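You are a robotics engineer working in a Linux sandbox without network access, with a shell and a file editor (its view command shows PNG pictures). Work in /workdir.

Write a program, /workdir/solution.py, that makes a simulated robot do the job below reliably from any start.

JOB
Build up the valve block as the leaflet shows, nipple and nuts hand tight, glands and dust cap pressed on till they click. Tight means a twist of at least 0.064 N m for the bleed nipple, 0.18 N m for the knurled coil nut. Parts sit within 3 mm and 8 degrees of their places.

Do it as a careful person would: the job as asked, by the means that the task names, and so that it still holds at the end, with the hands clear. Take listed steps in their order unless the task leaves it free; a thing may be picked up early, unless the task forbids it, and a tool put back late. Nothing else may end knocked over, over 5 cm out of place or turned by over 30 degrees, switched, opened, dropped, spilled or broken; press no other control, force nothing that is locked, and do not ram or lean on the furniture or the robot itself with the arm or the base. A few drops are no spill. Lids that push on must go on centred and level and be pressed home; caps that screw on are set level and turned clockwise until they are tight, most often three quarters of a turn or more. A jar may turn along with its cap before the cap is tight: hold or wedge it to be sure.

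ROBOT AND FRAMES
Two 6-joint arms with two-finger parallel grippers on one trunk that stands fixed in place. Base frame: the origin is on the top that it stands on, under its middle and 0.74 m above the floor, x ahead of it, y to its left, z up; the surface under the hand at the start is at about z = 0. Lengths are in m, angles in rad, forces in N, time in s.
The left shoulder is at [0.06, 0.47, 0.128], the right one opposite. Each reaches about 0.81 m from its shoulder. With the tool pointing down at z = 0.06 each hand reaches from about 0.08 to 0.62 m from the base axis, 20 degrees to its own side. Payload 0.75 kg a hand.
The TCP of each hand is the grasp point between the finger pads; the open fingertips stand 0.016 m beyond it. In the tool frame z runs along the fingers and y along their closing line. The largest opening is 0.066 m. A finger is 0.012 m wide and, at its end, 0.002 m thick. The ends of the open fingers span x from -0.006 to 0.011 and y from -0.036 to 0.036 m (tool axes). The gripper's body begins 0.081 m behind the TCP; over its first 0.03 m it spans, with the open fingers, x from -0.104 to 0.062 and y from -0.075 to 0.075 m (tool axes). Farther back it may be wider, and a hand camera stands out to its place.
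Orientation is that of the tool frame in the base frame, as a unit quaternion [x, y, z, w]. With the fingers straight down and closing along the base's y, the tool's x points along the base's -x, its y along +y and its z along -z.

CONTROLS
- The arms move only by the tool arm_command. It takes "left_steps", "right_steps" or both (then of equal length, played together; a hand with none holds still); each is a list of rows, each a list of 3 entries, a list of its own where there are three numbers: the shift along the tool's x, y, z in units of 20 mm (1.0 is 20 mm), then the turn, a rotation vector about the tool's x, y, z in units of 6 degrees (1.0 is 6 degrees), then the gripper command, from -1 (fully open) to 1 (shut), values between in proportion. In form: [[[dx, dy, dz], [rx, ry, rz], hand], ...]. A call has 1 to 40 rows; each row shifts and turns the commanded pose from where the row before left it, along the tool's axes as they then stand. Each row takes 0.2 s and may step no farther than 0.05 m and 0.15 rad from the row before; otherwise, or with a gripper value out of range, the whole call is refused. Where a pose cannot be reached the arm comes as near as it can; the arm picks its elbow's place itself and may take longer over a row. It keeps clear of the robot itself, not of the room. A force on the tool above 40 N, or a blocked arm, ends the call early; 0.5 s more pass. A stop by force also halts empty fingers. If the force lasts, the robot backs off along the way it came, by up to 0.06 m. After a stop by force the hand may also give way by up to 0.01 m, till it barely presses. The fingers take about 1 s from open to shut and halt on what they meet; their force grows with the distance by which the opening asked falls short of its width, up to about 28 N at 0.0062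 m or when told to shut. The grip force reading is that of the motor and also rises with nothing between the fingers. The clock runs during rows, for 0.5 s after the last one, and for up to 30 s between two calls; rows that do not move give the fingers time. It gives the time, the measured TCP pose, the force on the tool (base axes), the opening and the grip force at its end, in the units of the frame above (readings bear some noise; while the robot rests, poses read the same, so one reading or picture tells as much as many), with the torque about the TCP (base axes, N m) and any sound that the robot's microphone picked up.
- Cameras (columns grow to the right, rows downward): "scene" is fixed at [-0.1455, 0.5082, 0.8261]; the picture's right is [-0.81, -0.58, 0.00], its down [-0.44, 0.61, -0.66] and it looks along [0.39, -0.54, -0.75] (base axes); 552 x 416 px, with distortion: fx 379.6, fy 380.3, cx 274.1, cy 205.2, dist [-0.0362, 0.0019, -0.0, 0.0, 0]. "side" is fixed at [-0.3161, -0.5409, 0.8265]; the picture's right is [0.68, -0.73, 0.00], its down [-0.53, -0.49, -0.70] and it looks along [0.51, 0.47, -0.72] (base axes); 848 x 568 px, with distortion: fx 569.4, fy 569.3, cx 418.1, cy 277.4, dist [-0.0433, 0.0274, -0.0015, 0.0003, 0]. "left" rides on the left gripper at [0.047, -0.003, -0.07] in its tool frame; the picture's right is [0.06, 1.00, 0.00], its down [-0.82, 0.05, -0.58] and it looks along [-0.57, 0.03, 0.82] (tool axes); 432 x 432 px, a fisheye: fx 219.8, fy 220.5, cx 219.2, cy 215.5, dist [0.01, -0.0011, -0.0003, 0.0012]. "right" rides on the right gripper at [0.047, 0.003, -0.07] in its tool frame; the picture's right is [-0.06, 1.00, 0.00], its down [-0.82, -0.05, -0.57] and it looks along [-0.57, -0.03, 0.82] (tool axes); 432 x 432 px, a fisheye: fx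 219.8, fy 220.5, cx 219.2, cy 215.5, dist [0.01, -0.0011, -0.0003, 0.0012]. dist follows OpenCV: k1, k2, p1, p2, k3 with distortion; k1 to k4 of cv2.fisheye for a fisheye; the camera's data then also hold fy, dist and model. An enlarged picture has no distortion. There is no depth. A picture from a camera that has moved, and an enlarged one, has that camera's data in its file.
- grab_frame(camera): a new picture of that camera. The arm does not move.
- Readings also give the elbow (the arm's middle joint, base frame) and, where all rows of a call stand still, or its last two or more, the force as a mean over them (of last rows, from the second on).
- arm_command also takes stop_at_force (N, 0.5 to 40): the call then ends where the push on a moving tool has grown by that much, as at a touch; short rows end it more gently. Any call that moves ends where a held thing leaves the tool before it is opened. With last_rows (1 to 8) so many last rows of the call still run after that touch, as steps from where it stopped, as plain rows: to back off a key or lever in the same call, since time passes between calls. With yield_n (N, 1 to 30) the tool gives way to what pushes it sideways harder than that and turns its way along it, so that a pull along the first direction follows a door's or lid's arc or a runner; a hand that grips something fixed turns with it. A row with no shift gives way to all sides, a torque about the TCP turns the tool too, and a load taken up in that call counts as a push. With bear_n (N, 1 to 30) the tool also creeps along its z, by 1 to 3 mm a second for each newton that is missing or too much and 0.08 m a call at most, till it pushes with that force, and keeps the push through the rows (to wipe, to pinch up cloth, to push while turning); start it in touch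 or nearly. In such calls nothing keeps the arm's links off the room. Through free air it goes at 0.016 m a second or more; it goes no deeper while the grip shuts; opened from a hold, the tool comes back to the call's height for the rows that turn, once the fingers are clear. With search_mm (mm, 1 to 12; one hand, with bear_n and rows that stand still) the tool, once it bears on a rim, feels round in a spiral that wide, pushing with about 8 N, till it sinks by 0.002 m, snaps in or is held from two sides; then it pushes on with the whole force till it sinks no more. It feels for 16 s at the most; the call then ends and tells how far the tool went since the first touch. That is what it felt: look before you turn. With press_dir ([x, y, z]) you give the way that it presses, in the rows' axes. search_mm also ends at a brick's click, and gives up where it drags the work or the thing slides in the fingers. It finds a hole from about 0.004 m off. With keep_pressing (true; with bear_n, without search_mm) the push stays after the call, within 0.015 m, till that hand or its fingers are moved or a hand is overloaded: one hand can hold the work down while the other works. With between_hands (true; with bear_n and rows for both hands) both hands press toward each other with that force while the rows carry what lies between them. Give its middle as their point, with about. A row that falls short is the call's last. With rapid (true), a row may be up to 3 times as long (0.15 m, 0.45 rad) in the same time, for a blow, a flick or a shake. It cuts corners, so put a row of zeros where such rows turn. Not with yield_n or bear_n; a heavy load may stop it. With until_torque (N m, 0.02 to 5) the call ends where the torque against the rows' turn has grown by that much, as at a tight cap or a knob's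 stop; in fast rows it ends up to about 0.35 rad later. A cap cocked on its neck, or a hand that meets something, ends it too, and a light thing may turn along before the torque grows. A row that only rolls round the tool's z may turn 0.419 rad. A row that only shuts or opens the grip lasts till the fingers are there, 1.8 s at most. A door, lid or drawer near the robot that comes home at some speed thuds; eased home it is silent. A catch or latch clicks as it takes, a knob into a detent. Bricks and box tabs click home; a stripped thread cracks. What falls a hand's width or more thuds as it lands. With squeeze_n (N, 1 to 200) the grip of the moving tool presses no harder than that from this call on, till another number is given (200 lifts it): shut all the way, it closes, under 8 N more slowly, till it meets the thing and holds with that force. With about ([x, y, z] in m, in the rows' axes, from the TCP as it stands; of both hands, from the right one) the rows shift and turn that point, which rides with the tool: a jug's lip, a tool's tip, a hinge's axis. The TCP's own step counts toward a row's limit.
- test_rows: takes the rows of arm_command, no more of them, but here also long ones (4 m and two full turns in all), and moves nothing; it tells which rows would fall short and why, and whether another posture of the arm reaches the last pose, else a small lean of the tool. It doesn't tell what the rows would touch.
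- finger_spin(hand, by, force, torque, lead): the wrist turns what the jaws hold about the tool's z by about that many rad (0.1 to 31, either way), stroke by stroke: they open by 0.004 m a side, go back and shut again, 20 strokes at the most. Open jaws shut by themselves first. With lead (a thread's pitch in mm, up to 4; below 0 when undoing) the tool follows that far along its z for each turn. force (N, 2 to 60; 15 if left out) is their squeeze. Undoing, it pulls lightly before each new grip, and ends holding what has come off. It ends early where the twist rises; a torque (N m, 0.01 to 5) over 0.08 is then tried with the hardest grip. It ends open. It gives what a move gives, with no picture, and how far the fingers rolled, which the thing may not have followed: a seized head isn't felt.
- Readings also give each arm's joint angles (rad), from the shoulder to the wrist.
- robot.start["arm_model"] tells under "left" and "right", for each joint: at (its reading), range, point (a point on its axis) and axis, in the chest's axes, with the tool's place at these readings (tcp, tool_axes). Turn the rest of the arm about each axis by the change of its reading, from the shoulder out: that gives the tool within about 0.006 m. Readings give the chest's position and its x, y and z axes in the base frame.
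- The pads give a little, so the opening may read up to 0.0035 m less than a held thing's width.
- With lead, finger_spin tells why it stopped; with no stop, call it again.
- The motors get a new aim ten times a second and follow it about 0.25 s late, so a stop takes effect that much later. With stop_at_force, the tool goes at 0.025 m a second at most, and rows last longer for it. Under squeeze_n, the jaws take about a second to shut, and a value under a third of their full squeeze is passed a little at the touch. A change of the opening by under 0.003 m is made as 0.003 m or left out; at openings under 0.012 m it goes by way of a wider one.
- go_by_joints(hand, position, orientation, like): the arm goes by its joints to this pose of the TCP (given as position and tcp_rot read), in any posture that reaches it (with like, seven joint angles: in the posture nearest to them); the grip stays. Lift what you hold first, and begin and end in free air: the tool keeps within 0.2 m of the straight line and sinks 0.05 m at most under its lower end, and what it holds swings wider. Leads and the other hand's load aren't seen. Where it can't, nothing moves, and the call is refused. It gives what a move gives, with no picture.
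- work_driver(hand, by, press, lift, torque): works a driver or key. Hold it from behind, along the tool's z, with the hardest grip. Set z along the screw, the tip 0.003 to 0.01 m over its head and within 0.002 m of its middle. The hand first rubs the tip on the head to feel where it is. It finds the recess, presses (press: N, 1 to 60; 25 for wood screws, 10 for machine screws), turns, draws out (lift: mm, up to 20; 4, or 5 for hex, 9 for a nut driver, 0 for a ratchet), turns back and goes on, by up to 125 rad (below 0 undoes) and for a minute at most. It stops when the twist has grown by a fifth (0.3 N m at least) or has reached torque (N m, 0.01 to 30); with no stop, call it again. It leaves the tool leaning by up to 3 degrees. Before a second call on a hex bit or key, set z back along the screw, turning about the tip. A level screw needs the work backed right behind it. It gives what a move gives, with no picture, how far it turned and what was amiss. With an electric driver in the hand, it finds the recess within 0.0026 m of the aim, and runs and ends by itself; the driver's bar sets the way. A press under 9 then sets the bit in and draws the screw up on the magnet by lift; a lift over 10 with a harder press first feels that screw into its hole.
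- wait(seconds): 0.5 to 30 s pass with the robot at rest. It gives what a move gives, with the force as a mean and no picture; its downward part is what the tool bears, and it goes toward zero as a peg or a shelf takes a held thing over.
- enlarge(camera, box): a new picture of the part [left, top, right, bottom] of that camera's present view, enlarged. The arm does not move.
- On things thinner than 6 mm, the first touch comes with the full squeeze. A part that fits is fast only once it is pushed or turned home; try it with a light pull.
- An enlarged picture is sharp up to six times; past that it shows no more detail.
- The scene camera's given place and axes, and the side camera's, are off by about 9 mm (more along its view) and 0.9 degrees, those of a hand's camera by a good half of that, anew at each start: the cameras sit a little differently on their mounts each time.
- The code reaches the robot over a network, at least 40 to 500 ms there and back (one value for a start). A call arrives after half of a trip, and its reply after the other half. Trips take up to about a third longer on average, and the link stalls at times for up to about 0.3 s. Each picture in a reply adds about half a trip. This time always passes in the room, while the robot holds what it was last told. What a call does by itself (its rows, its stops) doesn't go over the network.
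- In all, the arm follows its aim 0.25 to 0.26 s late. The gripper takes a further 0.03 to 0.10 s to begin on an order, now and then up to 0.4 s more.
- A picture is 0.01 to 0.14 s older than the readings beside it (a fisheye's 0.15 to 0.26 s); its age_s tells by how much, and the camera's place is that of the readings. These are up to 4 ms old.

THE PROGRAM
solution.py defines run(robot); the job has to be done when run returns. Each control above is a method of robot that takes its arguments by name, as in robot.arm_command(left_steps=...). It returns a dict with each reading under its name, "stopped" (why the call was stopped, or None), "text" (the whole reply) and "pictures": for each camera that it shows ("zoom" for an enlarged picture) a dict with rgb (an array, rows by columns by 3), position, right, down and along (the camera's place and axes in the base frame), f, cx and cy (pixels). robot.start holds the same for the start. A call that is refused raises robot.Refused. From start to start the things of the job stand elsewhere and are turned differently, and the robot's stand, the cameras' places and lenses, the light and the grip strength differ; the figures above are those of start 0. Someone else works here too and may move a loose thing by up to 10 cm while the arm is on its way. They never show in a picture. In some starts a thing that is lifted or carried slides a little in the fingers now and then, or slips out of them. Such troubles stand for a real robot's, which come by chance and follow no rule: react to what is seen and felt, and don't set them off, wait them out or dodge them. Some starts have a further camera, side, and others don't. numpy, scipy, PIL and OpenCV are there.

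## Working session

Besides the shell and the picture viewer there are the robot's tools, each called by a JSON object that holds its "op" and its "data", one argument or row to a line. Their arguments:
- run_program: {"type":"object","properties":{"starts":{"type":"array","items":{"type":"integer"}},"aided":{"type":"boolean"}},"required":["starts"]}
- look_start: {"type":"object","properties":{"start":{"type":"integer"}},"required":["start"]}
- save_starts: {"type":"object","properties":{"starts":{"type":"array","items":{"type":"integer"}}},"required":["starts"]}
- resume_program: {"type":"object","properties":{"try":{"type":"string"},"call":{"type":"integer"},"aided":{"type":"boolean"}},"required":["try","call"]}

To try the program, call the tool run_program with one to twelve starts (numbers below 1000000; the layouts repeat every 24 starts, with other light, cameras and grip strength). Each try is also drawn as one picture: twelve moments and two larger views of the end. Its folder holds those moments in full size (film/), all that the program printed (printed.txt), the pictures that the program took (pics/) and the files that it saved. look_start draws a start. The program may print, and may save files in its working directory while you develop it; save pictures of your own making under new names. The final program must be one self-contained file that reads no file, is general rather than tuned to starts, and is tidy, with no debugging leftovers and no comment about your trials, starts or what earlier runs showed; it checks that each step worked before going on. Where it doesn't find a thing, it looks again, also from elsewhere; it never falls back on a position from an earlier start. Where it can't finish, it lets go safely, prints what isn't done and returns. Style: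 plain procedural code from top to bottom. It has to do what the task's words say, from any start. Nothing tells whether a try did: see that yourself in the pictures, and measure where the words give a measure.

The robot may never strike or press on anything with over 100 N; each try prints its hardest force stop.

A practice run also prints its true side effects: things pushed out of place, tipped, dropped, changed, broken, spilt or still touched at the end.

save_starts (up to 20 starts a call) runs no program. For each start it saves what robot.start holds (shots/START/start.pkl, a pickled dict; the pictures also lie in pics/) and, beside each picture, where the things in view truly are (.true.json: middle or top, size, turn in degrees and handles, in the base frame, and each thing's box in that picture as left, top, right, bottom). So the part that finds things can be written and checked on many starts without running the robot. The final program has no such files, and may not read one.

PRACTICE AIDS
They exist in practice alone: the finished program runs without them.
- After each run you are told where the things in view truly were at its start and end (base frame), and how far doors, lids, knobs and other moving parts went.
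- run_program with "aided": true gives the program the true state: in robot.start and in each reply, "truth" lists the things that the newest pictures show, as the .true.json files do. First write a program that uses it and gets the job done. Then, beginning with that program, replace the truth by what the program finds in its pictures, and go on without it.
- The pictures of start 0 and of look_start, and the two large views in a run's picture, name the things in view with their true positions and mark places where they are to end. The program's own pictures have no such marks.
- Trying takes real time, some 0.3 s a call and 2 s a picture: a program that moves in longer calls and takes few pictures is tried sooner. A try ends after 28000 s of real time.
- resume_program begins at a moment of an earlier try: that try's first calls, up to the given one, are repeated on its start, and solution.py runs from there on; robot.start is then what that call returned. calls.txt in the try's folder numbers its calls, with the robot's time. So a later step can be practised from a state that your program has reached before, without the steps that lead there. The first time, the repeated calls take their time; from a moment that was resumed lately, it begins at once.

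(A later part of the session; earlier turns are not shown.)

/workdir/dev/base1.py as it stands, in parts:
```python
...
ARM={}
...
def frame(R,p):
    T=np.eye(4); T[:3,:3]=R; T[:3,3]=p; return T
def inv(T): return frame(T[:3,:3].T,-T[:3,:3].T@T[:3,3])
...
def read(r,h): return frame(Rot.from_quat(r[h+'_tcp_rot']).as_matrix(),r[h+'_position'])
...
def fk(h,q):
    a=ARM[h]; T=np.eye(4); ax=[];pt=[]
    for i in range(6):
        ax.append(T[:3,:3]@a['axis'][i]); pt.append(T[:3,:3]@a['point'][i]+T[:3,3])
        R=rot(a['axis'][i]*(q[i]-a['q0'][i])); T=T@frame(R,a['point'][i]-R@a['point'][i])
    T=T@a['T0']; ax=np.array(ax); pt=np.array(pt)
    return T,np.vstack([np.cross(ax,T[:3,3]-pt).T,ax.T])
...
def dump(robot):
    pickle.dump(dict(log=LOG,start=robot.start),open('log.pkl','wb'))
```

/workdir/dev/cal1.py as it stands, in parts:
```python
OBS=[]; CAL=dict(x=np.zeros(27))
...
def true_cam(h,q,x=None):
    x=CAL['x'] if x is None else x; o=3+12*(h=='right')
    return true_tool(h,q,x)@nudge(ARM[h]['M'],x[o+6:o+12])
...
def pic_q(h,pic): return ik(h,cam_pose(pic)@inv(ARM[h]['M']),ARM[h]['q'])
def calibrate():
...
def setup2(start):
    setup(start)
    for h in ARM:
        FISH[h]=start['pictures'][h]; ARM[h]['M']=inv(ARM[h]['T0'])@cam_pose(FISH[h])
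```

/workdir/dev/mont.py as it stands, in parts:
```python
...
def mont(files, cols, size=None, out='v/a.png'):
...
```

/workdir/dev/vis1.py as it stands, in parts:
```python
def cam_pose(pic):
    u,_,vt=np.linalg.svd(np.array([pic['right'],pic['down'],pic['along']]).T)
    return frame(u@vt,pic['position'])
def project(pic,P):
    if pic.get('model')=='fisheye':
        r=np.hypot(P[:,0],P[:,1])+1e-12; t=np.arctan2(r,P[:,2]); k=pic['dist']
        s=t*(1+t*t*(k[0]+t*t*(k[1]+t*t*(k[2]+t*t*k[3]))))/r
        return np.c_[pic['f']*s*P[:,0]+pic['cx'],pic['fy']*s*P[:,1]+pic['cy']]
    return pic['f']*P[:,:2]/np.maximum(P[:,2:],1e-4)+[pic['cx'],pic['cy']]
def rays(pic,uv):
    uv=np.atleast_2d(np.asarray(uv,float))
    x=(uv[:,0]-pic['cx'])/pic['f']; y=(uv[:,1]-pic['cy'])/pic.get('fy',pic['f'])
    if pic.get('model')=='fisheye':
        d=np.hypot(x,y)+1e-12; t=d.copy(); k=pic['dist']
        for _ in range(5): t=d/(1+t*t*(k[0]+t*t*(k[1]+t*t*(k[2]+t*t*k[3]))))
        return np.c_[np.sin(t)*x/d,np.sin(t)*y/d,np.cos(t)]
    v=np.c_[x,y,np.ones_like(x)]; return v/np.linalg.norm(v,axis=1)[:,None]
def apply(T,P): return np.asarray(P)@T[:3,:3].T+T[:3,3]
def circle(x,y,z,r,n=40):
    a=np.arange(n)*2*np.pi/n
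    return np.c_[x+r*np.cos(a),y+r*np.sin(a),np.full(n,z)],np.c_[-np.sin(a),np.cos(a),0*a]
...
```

View /workdir/v/a.png

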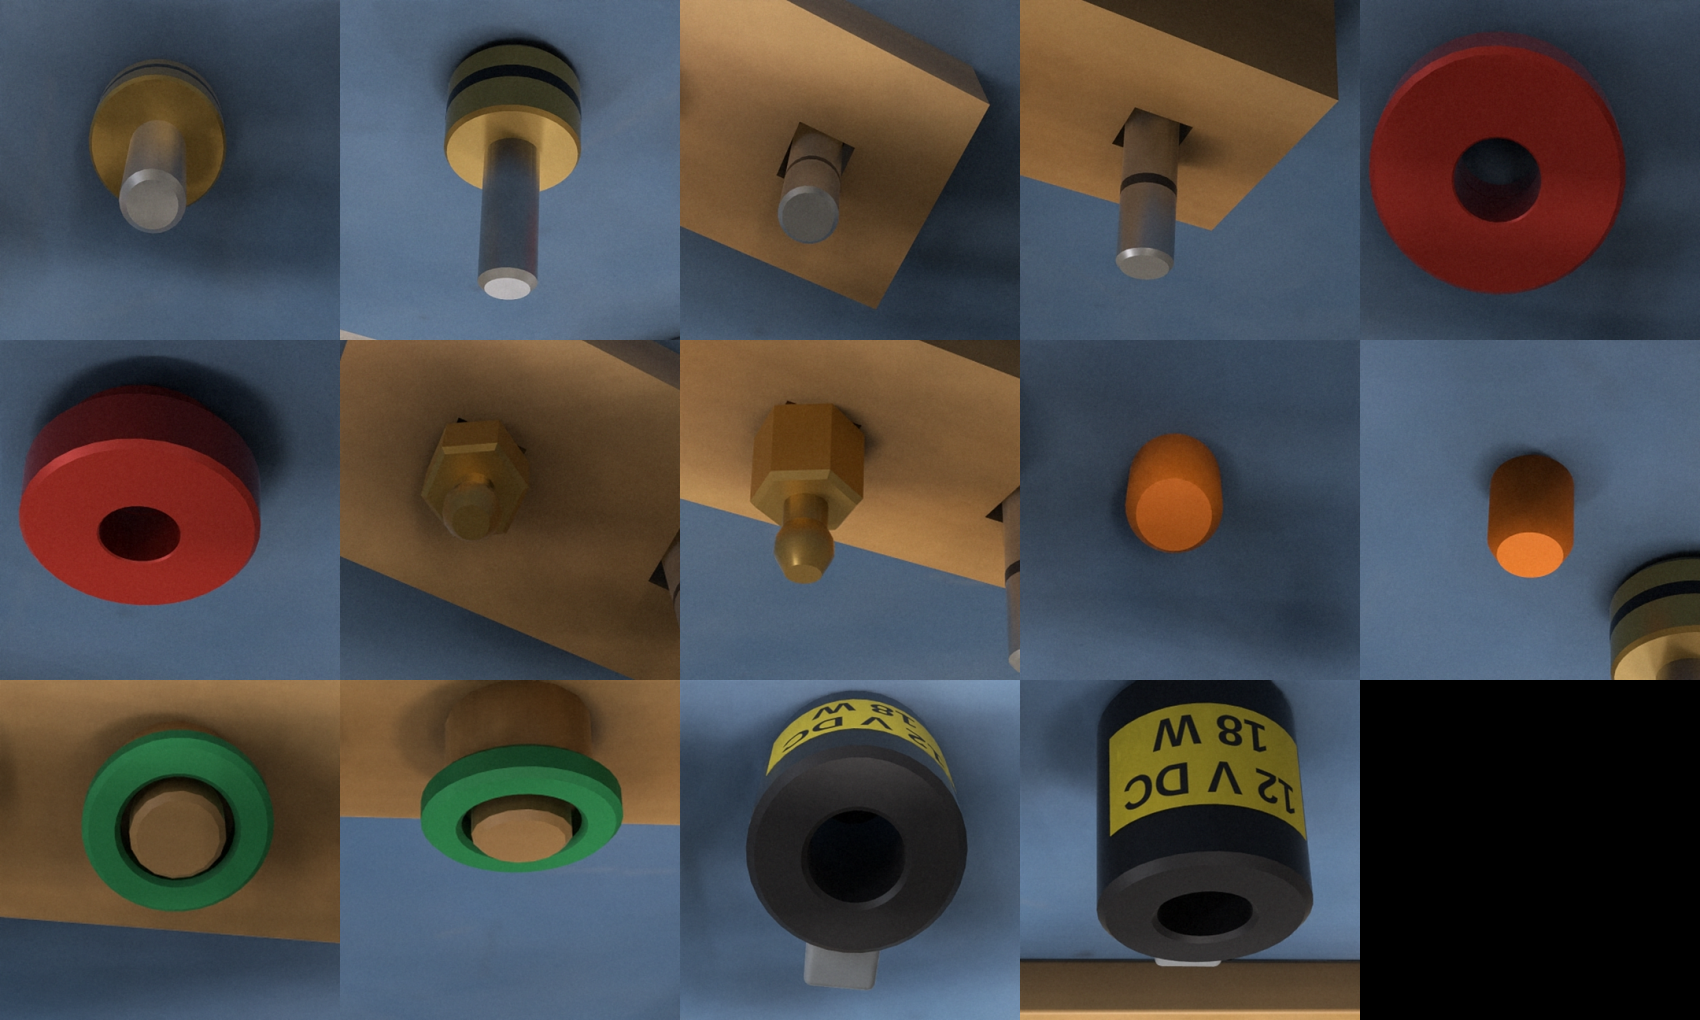

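```bash
cd /workdir; cat > t20.py <<'E'
for f in ('base1','vis1','mont'): exec(open(f'dev/{f}.py').read().split("if __name__")[0])
ims=[]
for s in range(14):
    S=pickle.load(open(f'shots/{s}/start.pkl','rb'))
    for c in ('scene','side'):
        pic=S['pictures'][c]; C=cam_pose(pic)
        for h in ('left','right'):
            T=inv(C)@read(S,h); pr=lambda P: project(pic,apply(T,np.array(P)/1000))
            u=pr([[0,0,-80]])[0]; Hh,W=pic['rgb'].shape[:2]; d=apply(T,[0,0,-.08])[2]; r=int(pic['f']*.17/d)
            if d<0 or not(r*.8<u[0]<W-r*.8 and r*.8<u[1]<Hh-r*.5): continue
            k=400/(2*r); M=np.array([[k,0,200-k*u[0]],[0,k,200-k*u[1]]]); im=cv2.warpAffine(pic['rgb'][:,:,::-1],M,(400,400),flags=cv2.INTER_CUBIC); im=(np.sqrt(im/255)*255).astype(np.uint8)
            for z,col in ((-81,(0,255,255)),(-111,(255,0,255))):
                q=(pr([[-104,-75,z],[62,-75,z],[62,75,z],[-104,75,z]])-u)*k+200; cv2.polylines(im,[q.astype(np.int32)],True,col,1,cv2.LINE_AA)
            q=(pr([[0,0,0],[47,0,-70],[0,0,-200]])-u)*k+200
            for p in q: cv2.circle(im,tuple(int(v) for v in p),3,(0,0,255),-1)
            ims.append(im)
print(len(ims)); mont(ims[:12],4)
E
python3 t20.py
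```

```text
27
```

View /workdir/v/a.png

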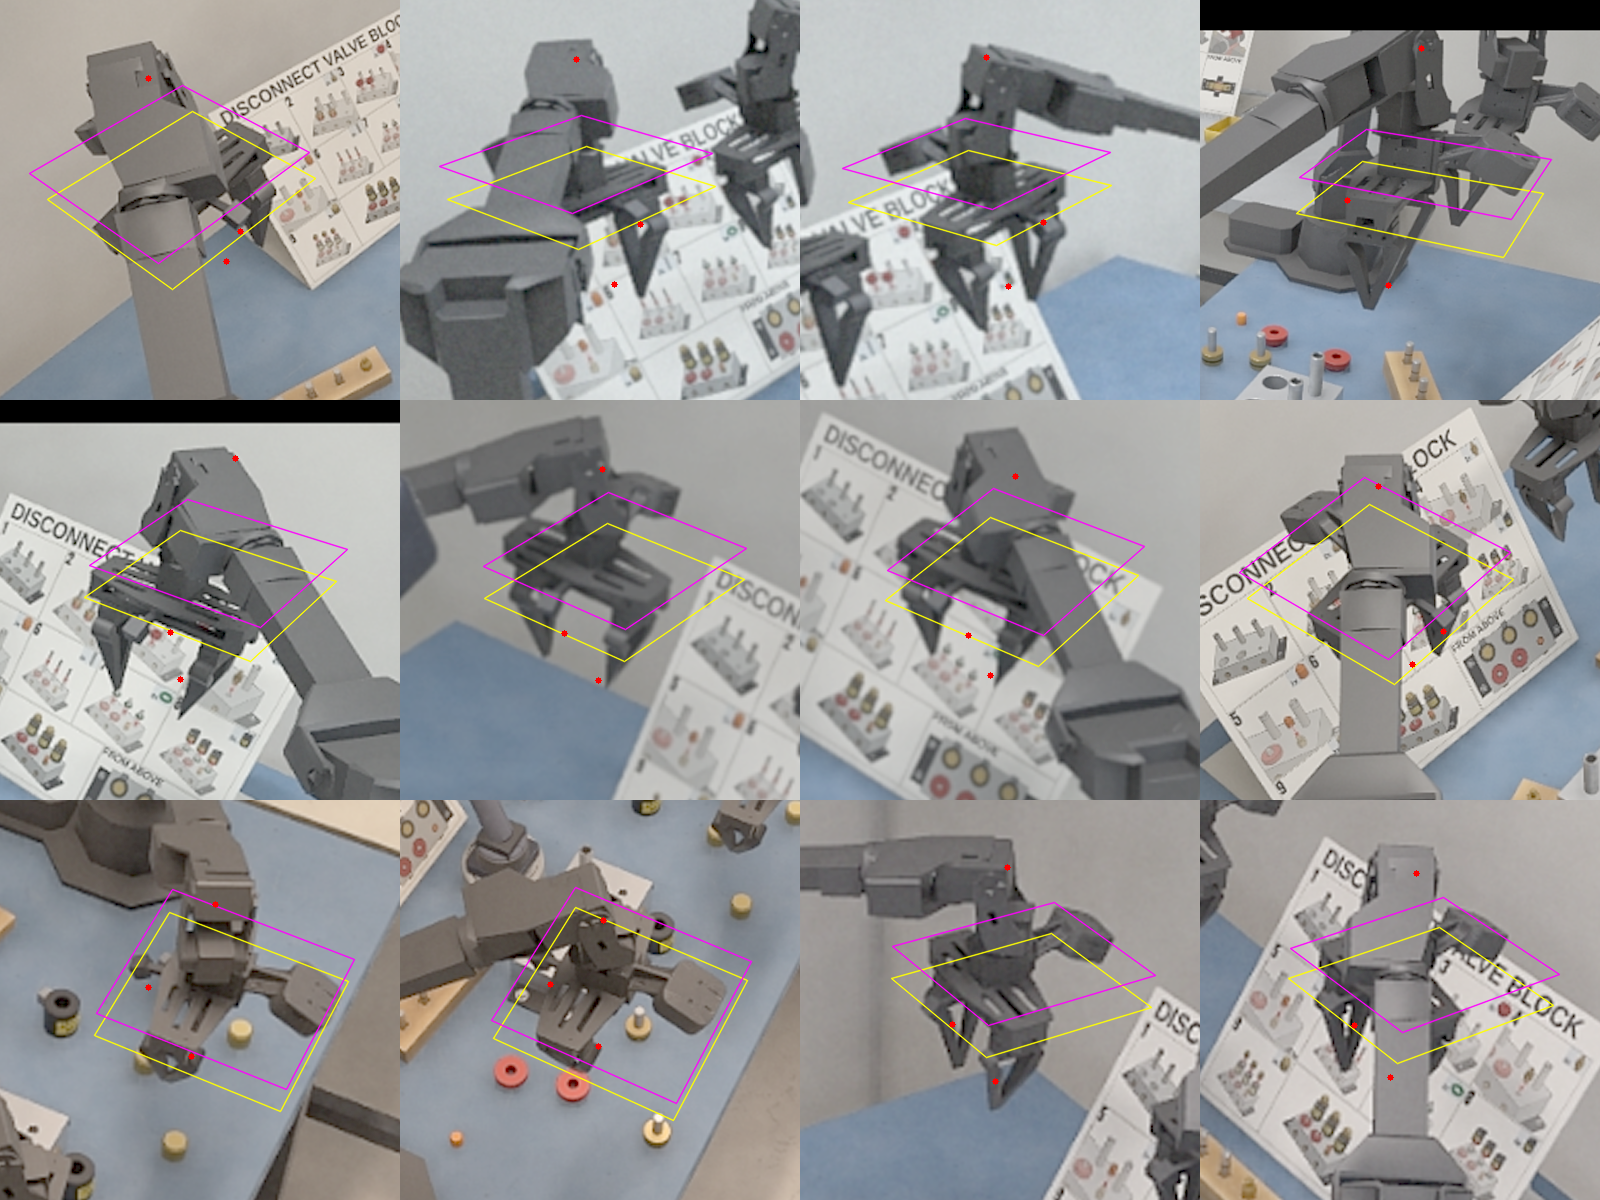

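```bash
cd /workdir
cat > t21.py <<'E'
for f in ('base1','vis1','blk1','cal1','mont'): exec(open(f'dev/{f}.py').read().split("if __name__")[0])
np.set_printoptions(precision=4,suppress=True,linewidth=200)
X=[]; ims=[]
for run in('007_start0','007_start6'):
  D=pickle.load(open(f'runs/{run}/log.pkl','rb')); setup2(D['start']); CAL['x']=D['x']
  for l in D['log']:
    if l['kind']=='move' and len(l['qs'])>4:
        h=l['h']; e=l['q']-l['qs'][-1]; d=l['qs'][-3]-l['qs'][-4]
        if np.abs(e).max()<.04 and l['qs'][-1][2]>.5: X.append((e,np.sign(d)*(np.abs(d)>.004),-fk(h,l['q'])[1][2]))
  OBS[:]=[(h,q,T@frame(np.eye(3),[0,0,-.005])) for h,q,T in D['obs']]; calibrate()
  for name in ('bleed nipple','solenoid coil'):
    L=[l for l in D['log'] if l['kind']=='pic' and l['tag']==name]
    if not L: continue
    print(L[0]['truth'])
    for l in L: ARM[l['h']]['q']=l['q']; l['C']=true_cam(l['h'],pic_q(l['h'],l['pic']))
    pickle.dump(L,open('v/%s.pkl'%name.split()[1],'wb'))
    ims+=[cv2.resize((np.sqrt(l['pic']['rgb'][:,:,::-1]/255)*255).astype(np.uint8),(648,648),interpolation=cv2.INTER_CUBIC) for l in L]
for j in range(6):
    A=np.array([[1,x[2][j],x[1][j]] for x in X if x[1][j]]); b=np.array([x[0][j] for x in X if x[1][j]]); c=np.linalg.lstsq(A,b,rcond=1e-2)[0]; print('J',j+1,len(b),c*1000,(A@c-b).std()*1000,A[:,1].min(),A[:,1].max())
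mont(ims,3)
E
python3 t21.py
```

```text
{'name': 'bleed nipple', 'centre': [0.24, 0.206, 0.037], 'size': [0.014, 0.016, 0.032], 'yaw': -111.0, 'tilt': 0, 'foot_top_z': [0.021, 0.053]}
{'name': 'solenoid coil', 'centre': [0.204, -0.202, 0.02], 'size': [0.038, 0.048, 0.04], 'yaw': -99.0, 'tilt': 0, 'foot_top_z': [0.0, 0.04]}
J 1 43 [-1.3488  0.     -1.8421] 3.5399769564500367 -0.0 -0.0
J 2 36 [-6.3953 55.3121 -9.4656] 5.186448454717894 0.16215956747032756 0.5141948812312267
J 3 41 [ 2.3442 19.7844 -8.3822] 4.826784844934462 0.2227829253958217 0.36255544286958796
J 4 24 [-2.3258 55.394  -1.4732] 2.1493918495427624 -0.08202916678703134 0.09726833948307999
J 5 41 [-2.2736 -2.4382 -3.1695] 4.376789143002779 -0.07389190777644516 0.06930189944535671
J 6 50 [-1.6127 -0.     -1.8659] 5.252145873326804 -1.7103695498029044e-05 2.0483614799265493e-05
```

View /workdir/v/a.png

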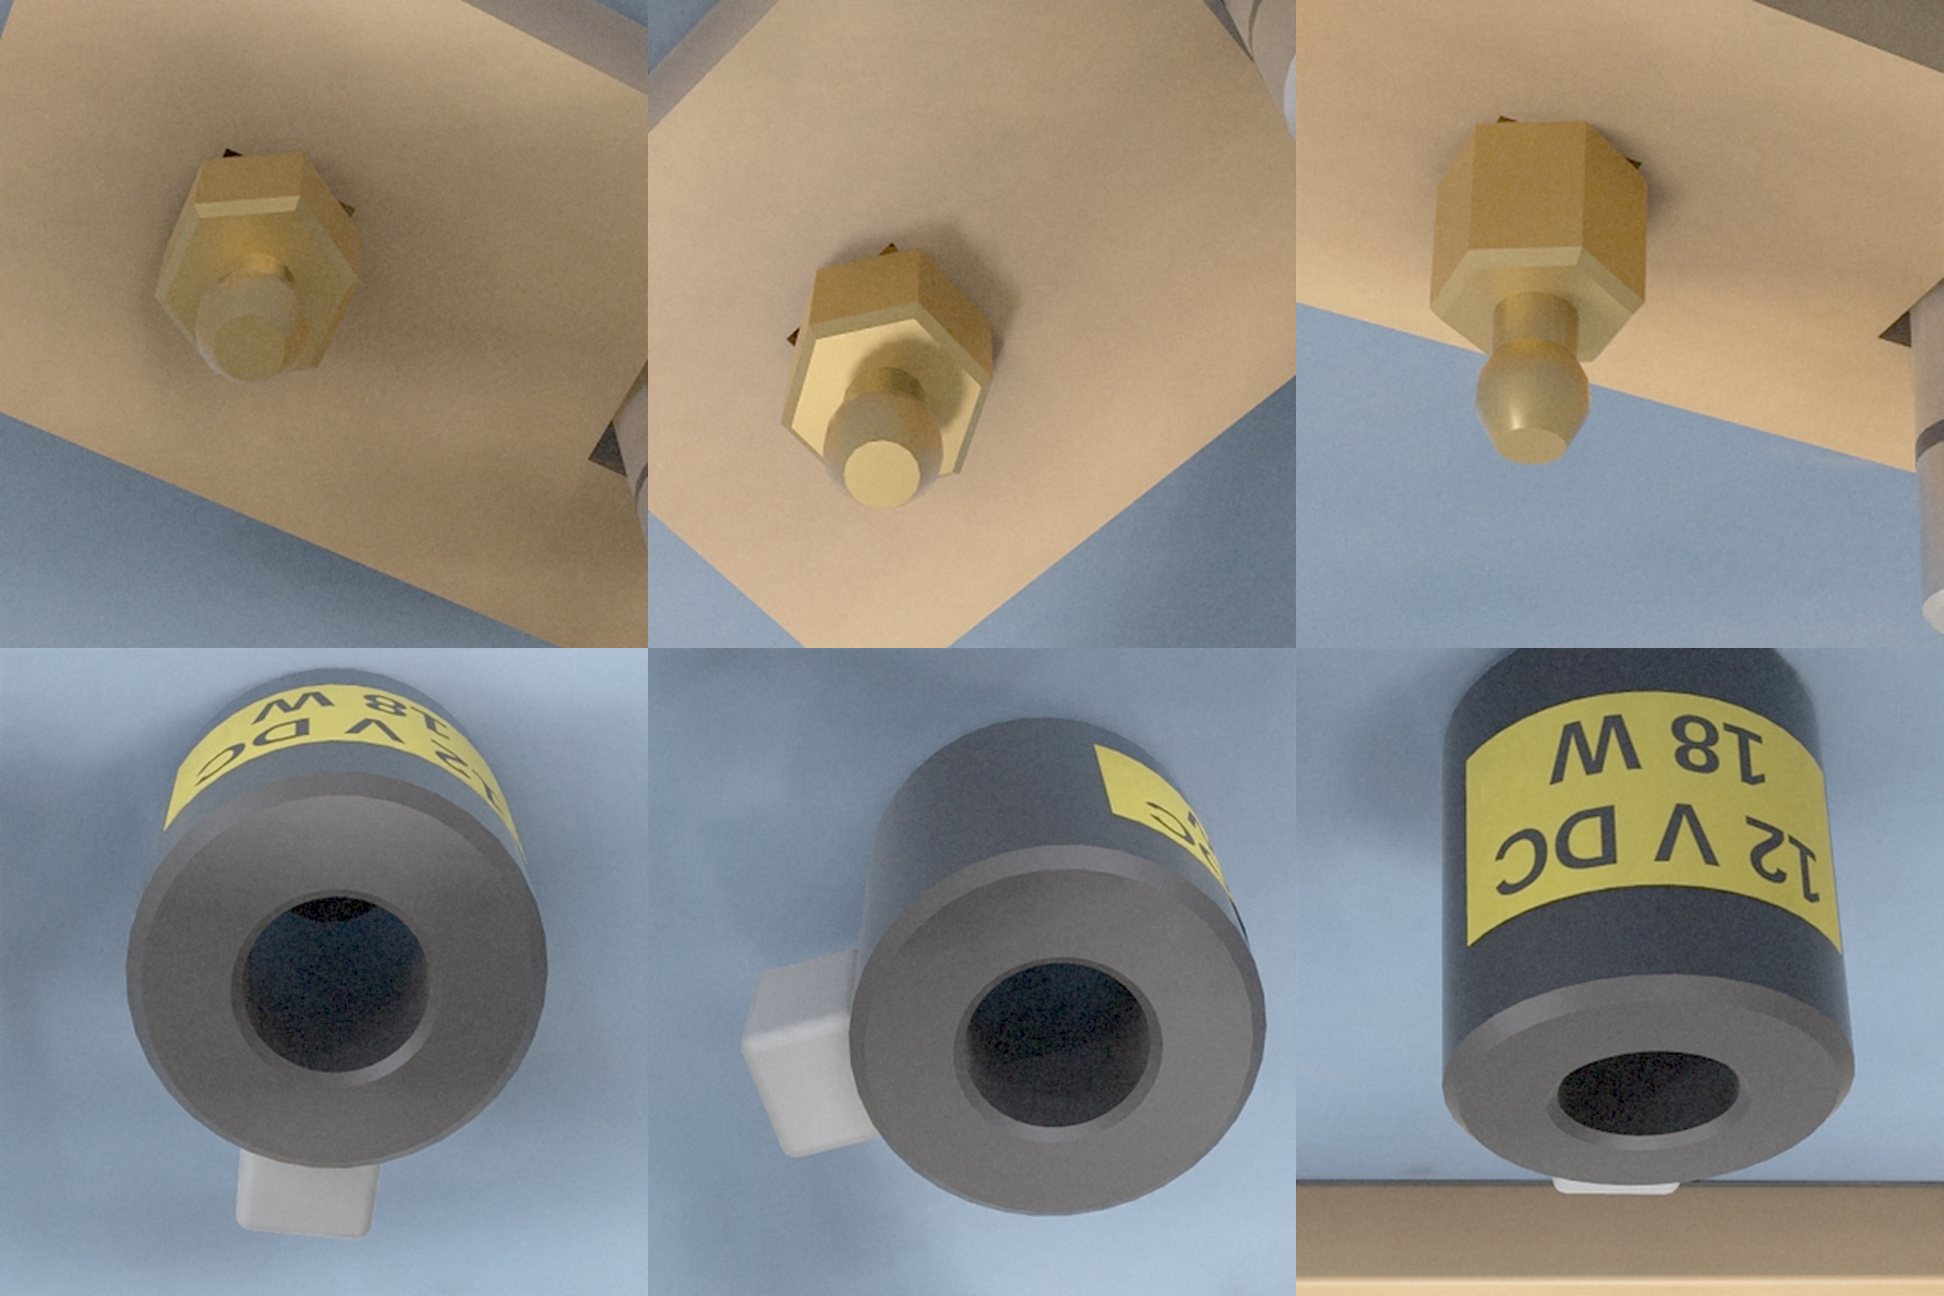

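```bash
cd /workdir; cat > t22.py <<'E'
for f in ('base1','vis1'): exec(open(f'dev/{f}.py').read())
np.set_printoptions(precision=1,suppress=True,linewidth=200)
def ray(l,uv): return l['C'][:3,3],l['C'][:3,:3]@rays(l['pic'],(np.array(uv)+.5)/1.5-.5)[0]
def tri(L,o):
    A=0;b=0
    for l,uv in zip(L,o):
        if uv is None: continue
        c,d=ray(l,uv); M=np.eye(3)-np.outer(d,d); A=A+M; b=b+M@c
    return np.linalg.solve(A,b)*1000
L=pickle.load(open('v/nipple.pkl','rb'))
top=tri(L,[(251,345),(234,473),(236,446)]); print('top',top)
def rel(p): return '%.1f r, %.1f z, %.0f deg'%(np.linalg.norm((p-top)[:2]),p[2],np.degrees(np.arctan2(*(p-top)[1::-1])))
for a,b in (((211,156),(181,124)),((305,153),(291,122)),((194,203),(176,248)),((300,197),(286,247)),((199,217),(182,266)),((293,211),(280,264))): print(rel(tri(L,[a,None,b])))
def near(l,uv):
    c,d=ray(l,uv); c=c*1000; t=((top-c)[:2]@d[:2])/(d[:2]@d[:2]); return rel(c+t*d)
for uv in ((180,395),(294,395),(199,310),(283,310),(202,444),(270,448),(198,355),(280,357)): print(uv,near(L[2],uv))
L=pickle.load(open('v/coil.pkl','rb'))
top=tri(L,[(336,338),(410,397),(352,452)]); print('top',top)
for o in ([(236,582),(94,394),(259,545)],[(372,589),(143,514),(383,545)]): print(rel(tri(L,o)))
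E
python3 t22.py
```

```text
top [236.3 199.   53.2]
8.2 r, 30.3 z, -144 deg
7.8 r, 30.1 z, 157 deg
8.0 r, 40.9 z, -141 deg
7.8 r, 41.0 z, 157 deg
7.1 r, 41.9 z, -140 deg
6.8 r, 41.9 z, 158 deg
(180, 395) 4.5 r, 49.4 z, -93 deg
(294, 395) 3.8 r, 48.8 z, 91 deg
(199, 310) 3.5 r, 41.9 z, -92 deg
(283, 310) 2.8 r, 41.5 z, 91 deg
(202, 444) 2.7 r, 53.3 z, -92 deg
(270, 448) 2.2 r, 53.3 z, 91 deg
(198, 355) 3.4 r, 45.8 z, -92 deg
(280, 357) 2.7 r, 45.6 z, 91 deg
top [ 196.3 -199.7   40.2]
29.5 r, 36.4 z, -22 deg
29.5 r, 36.2 z, 6 deg
```

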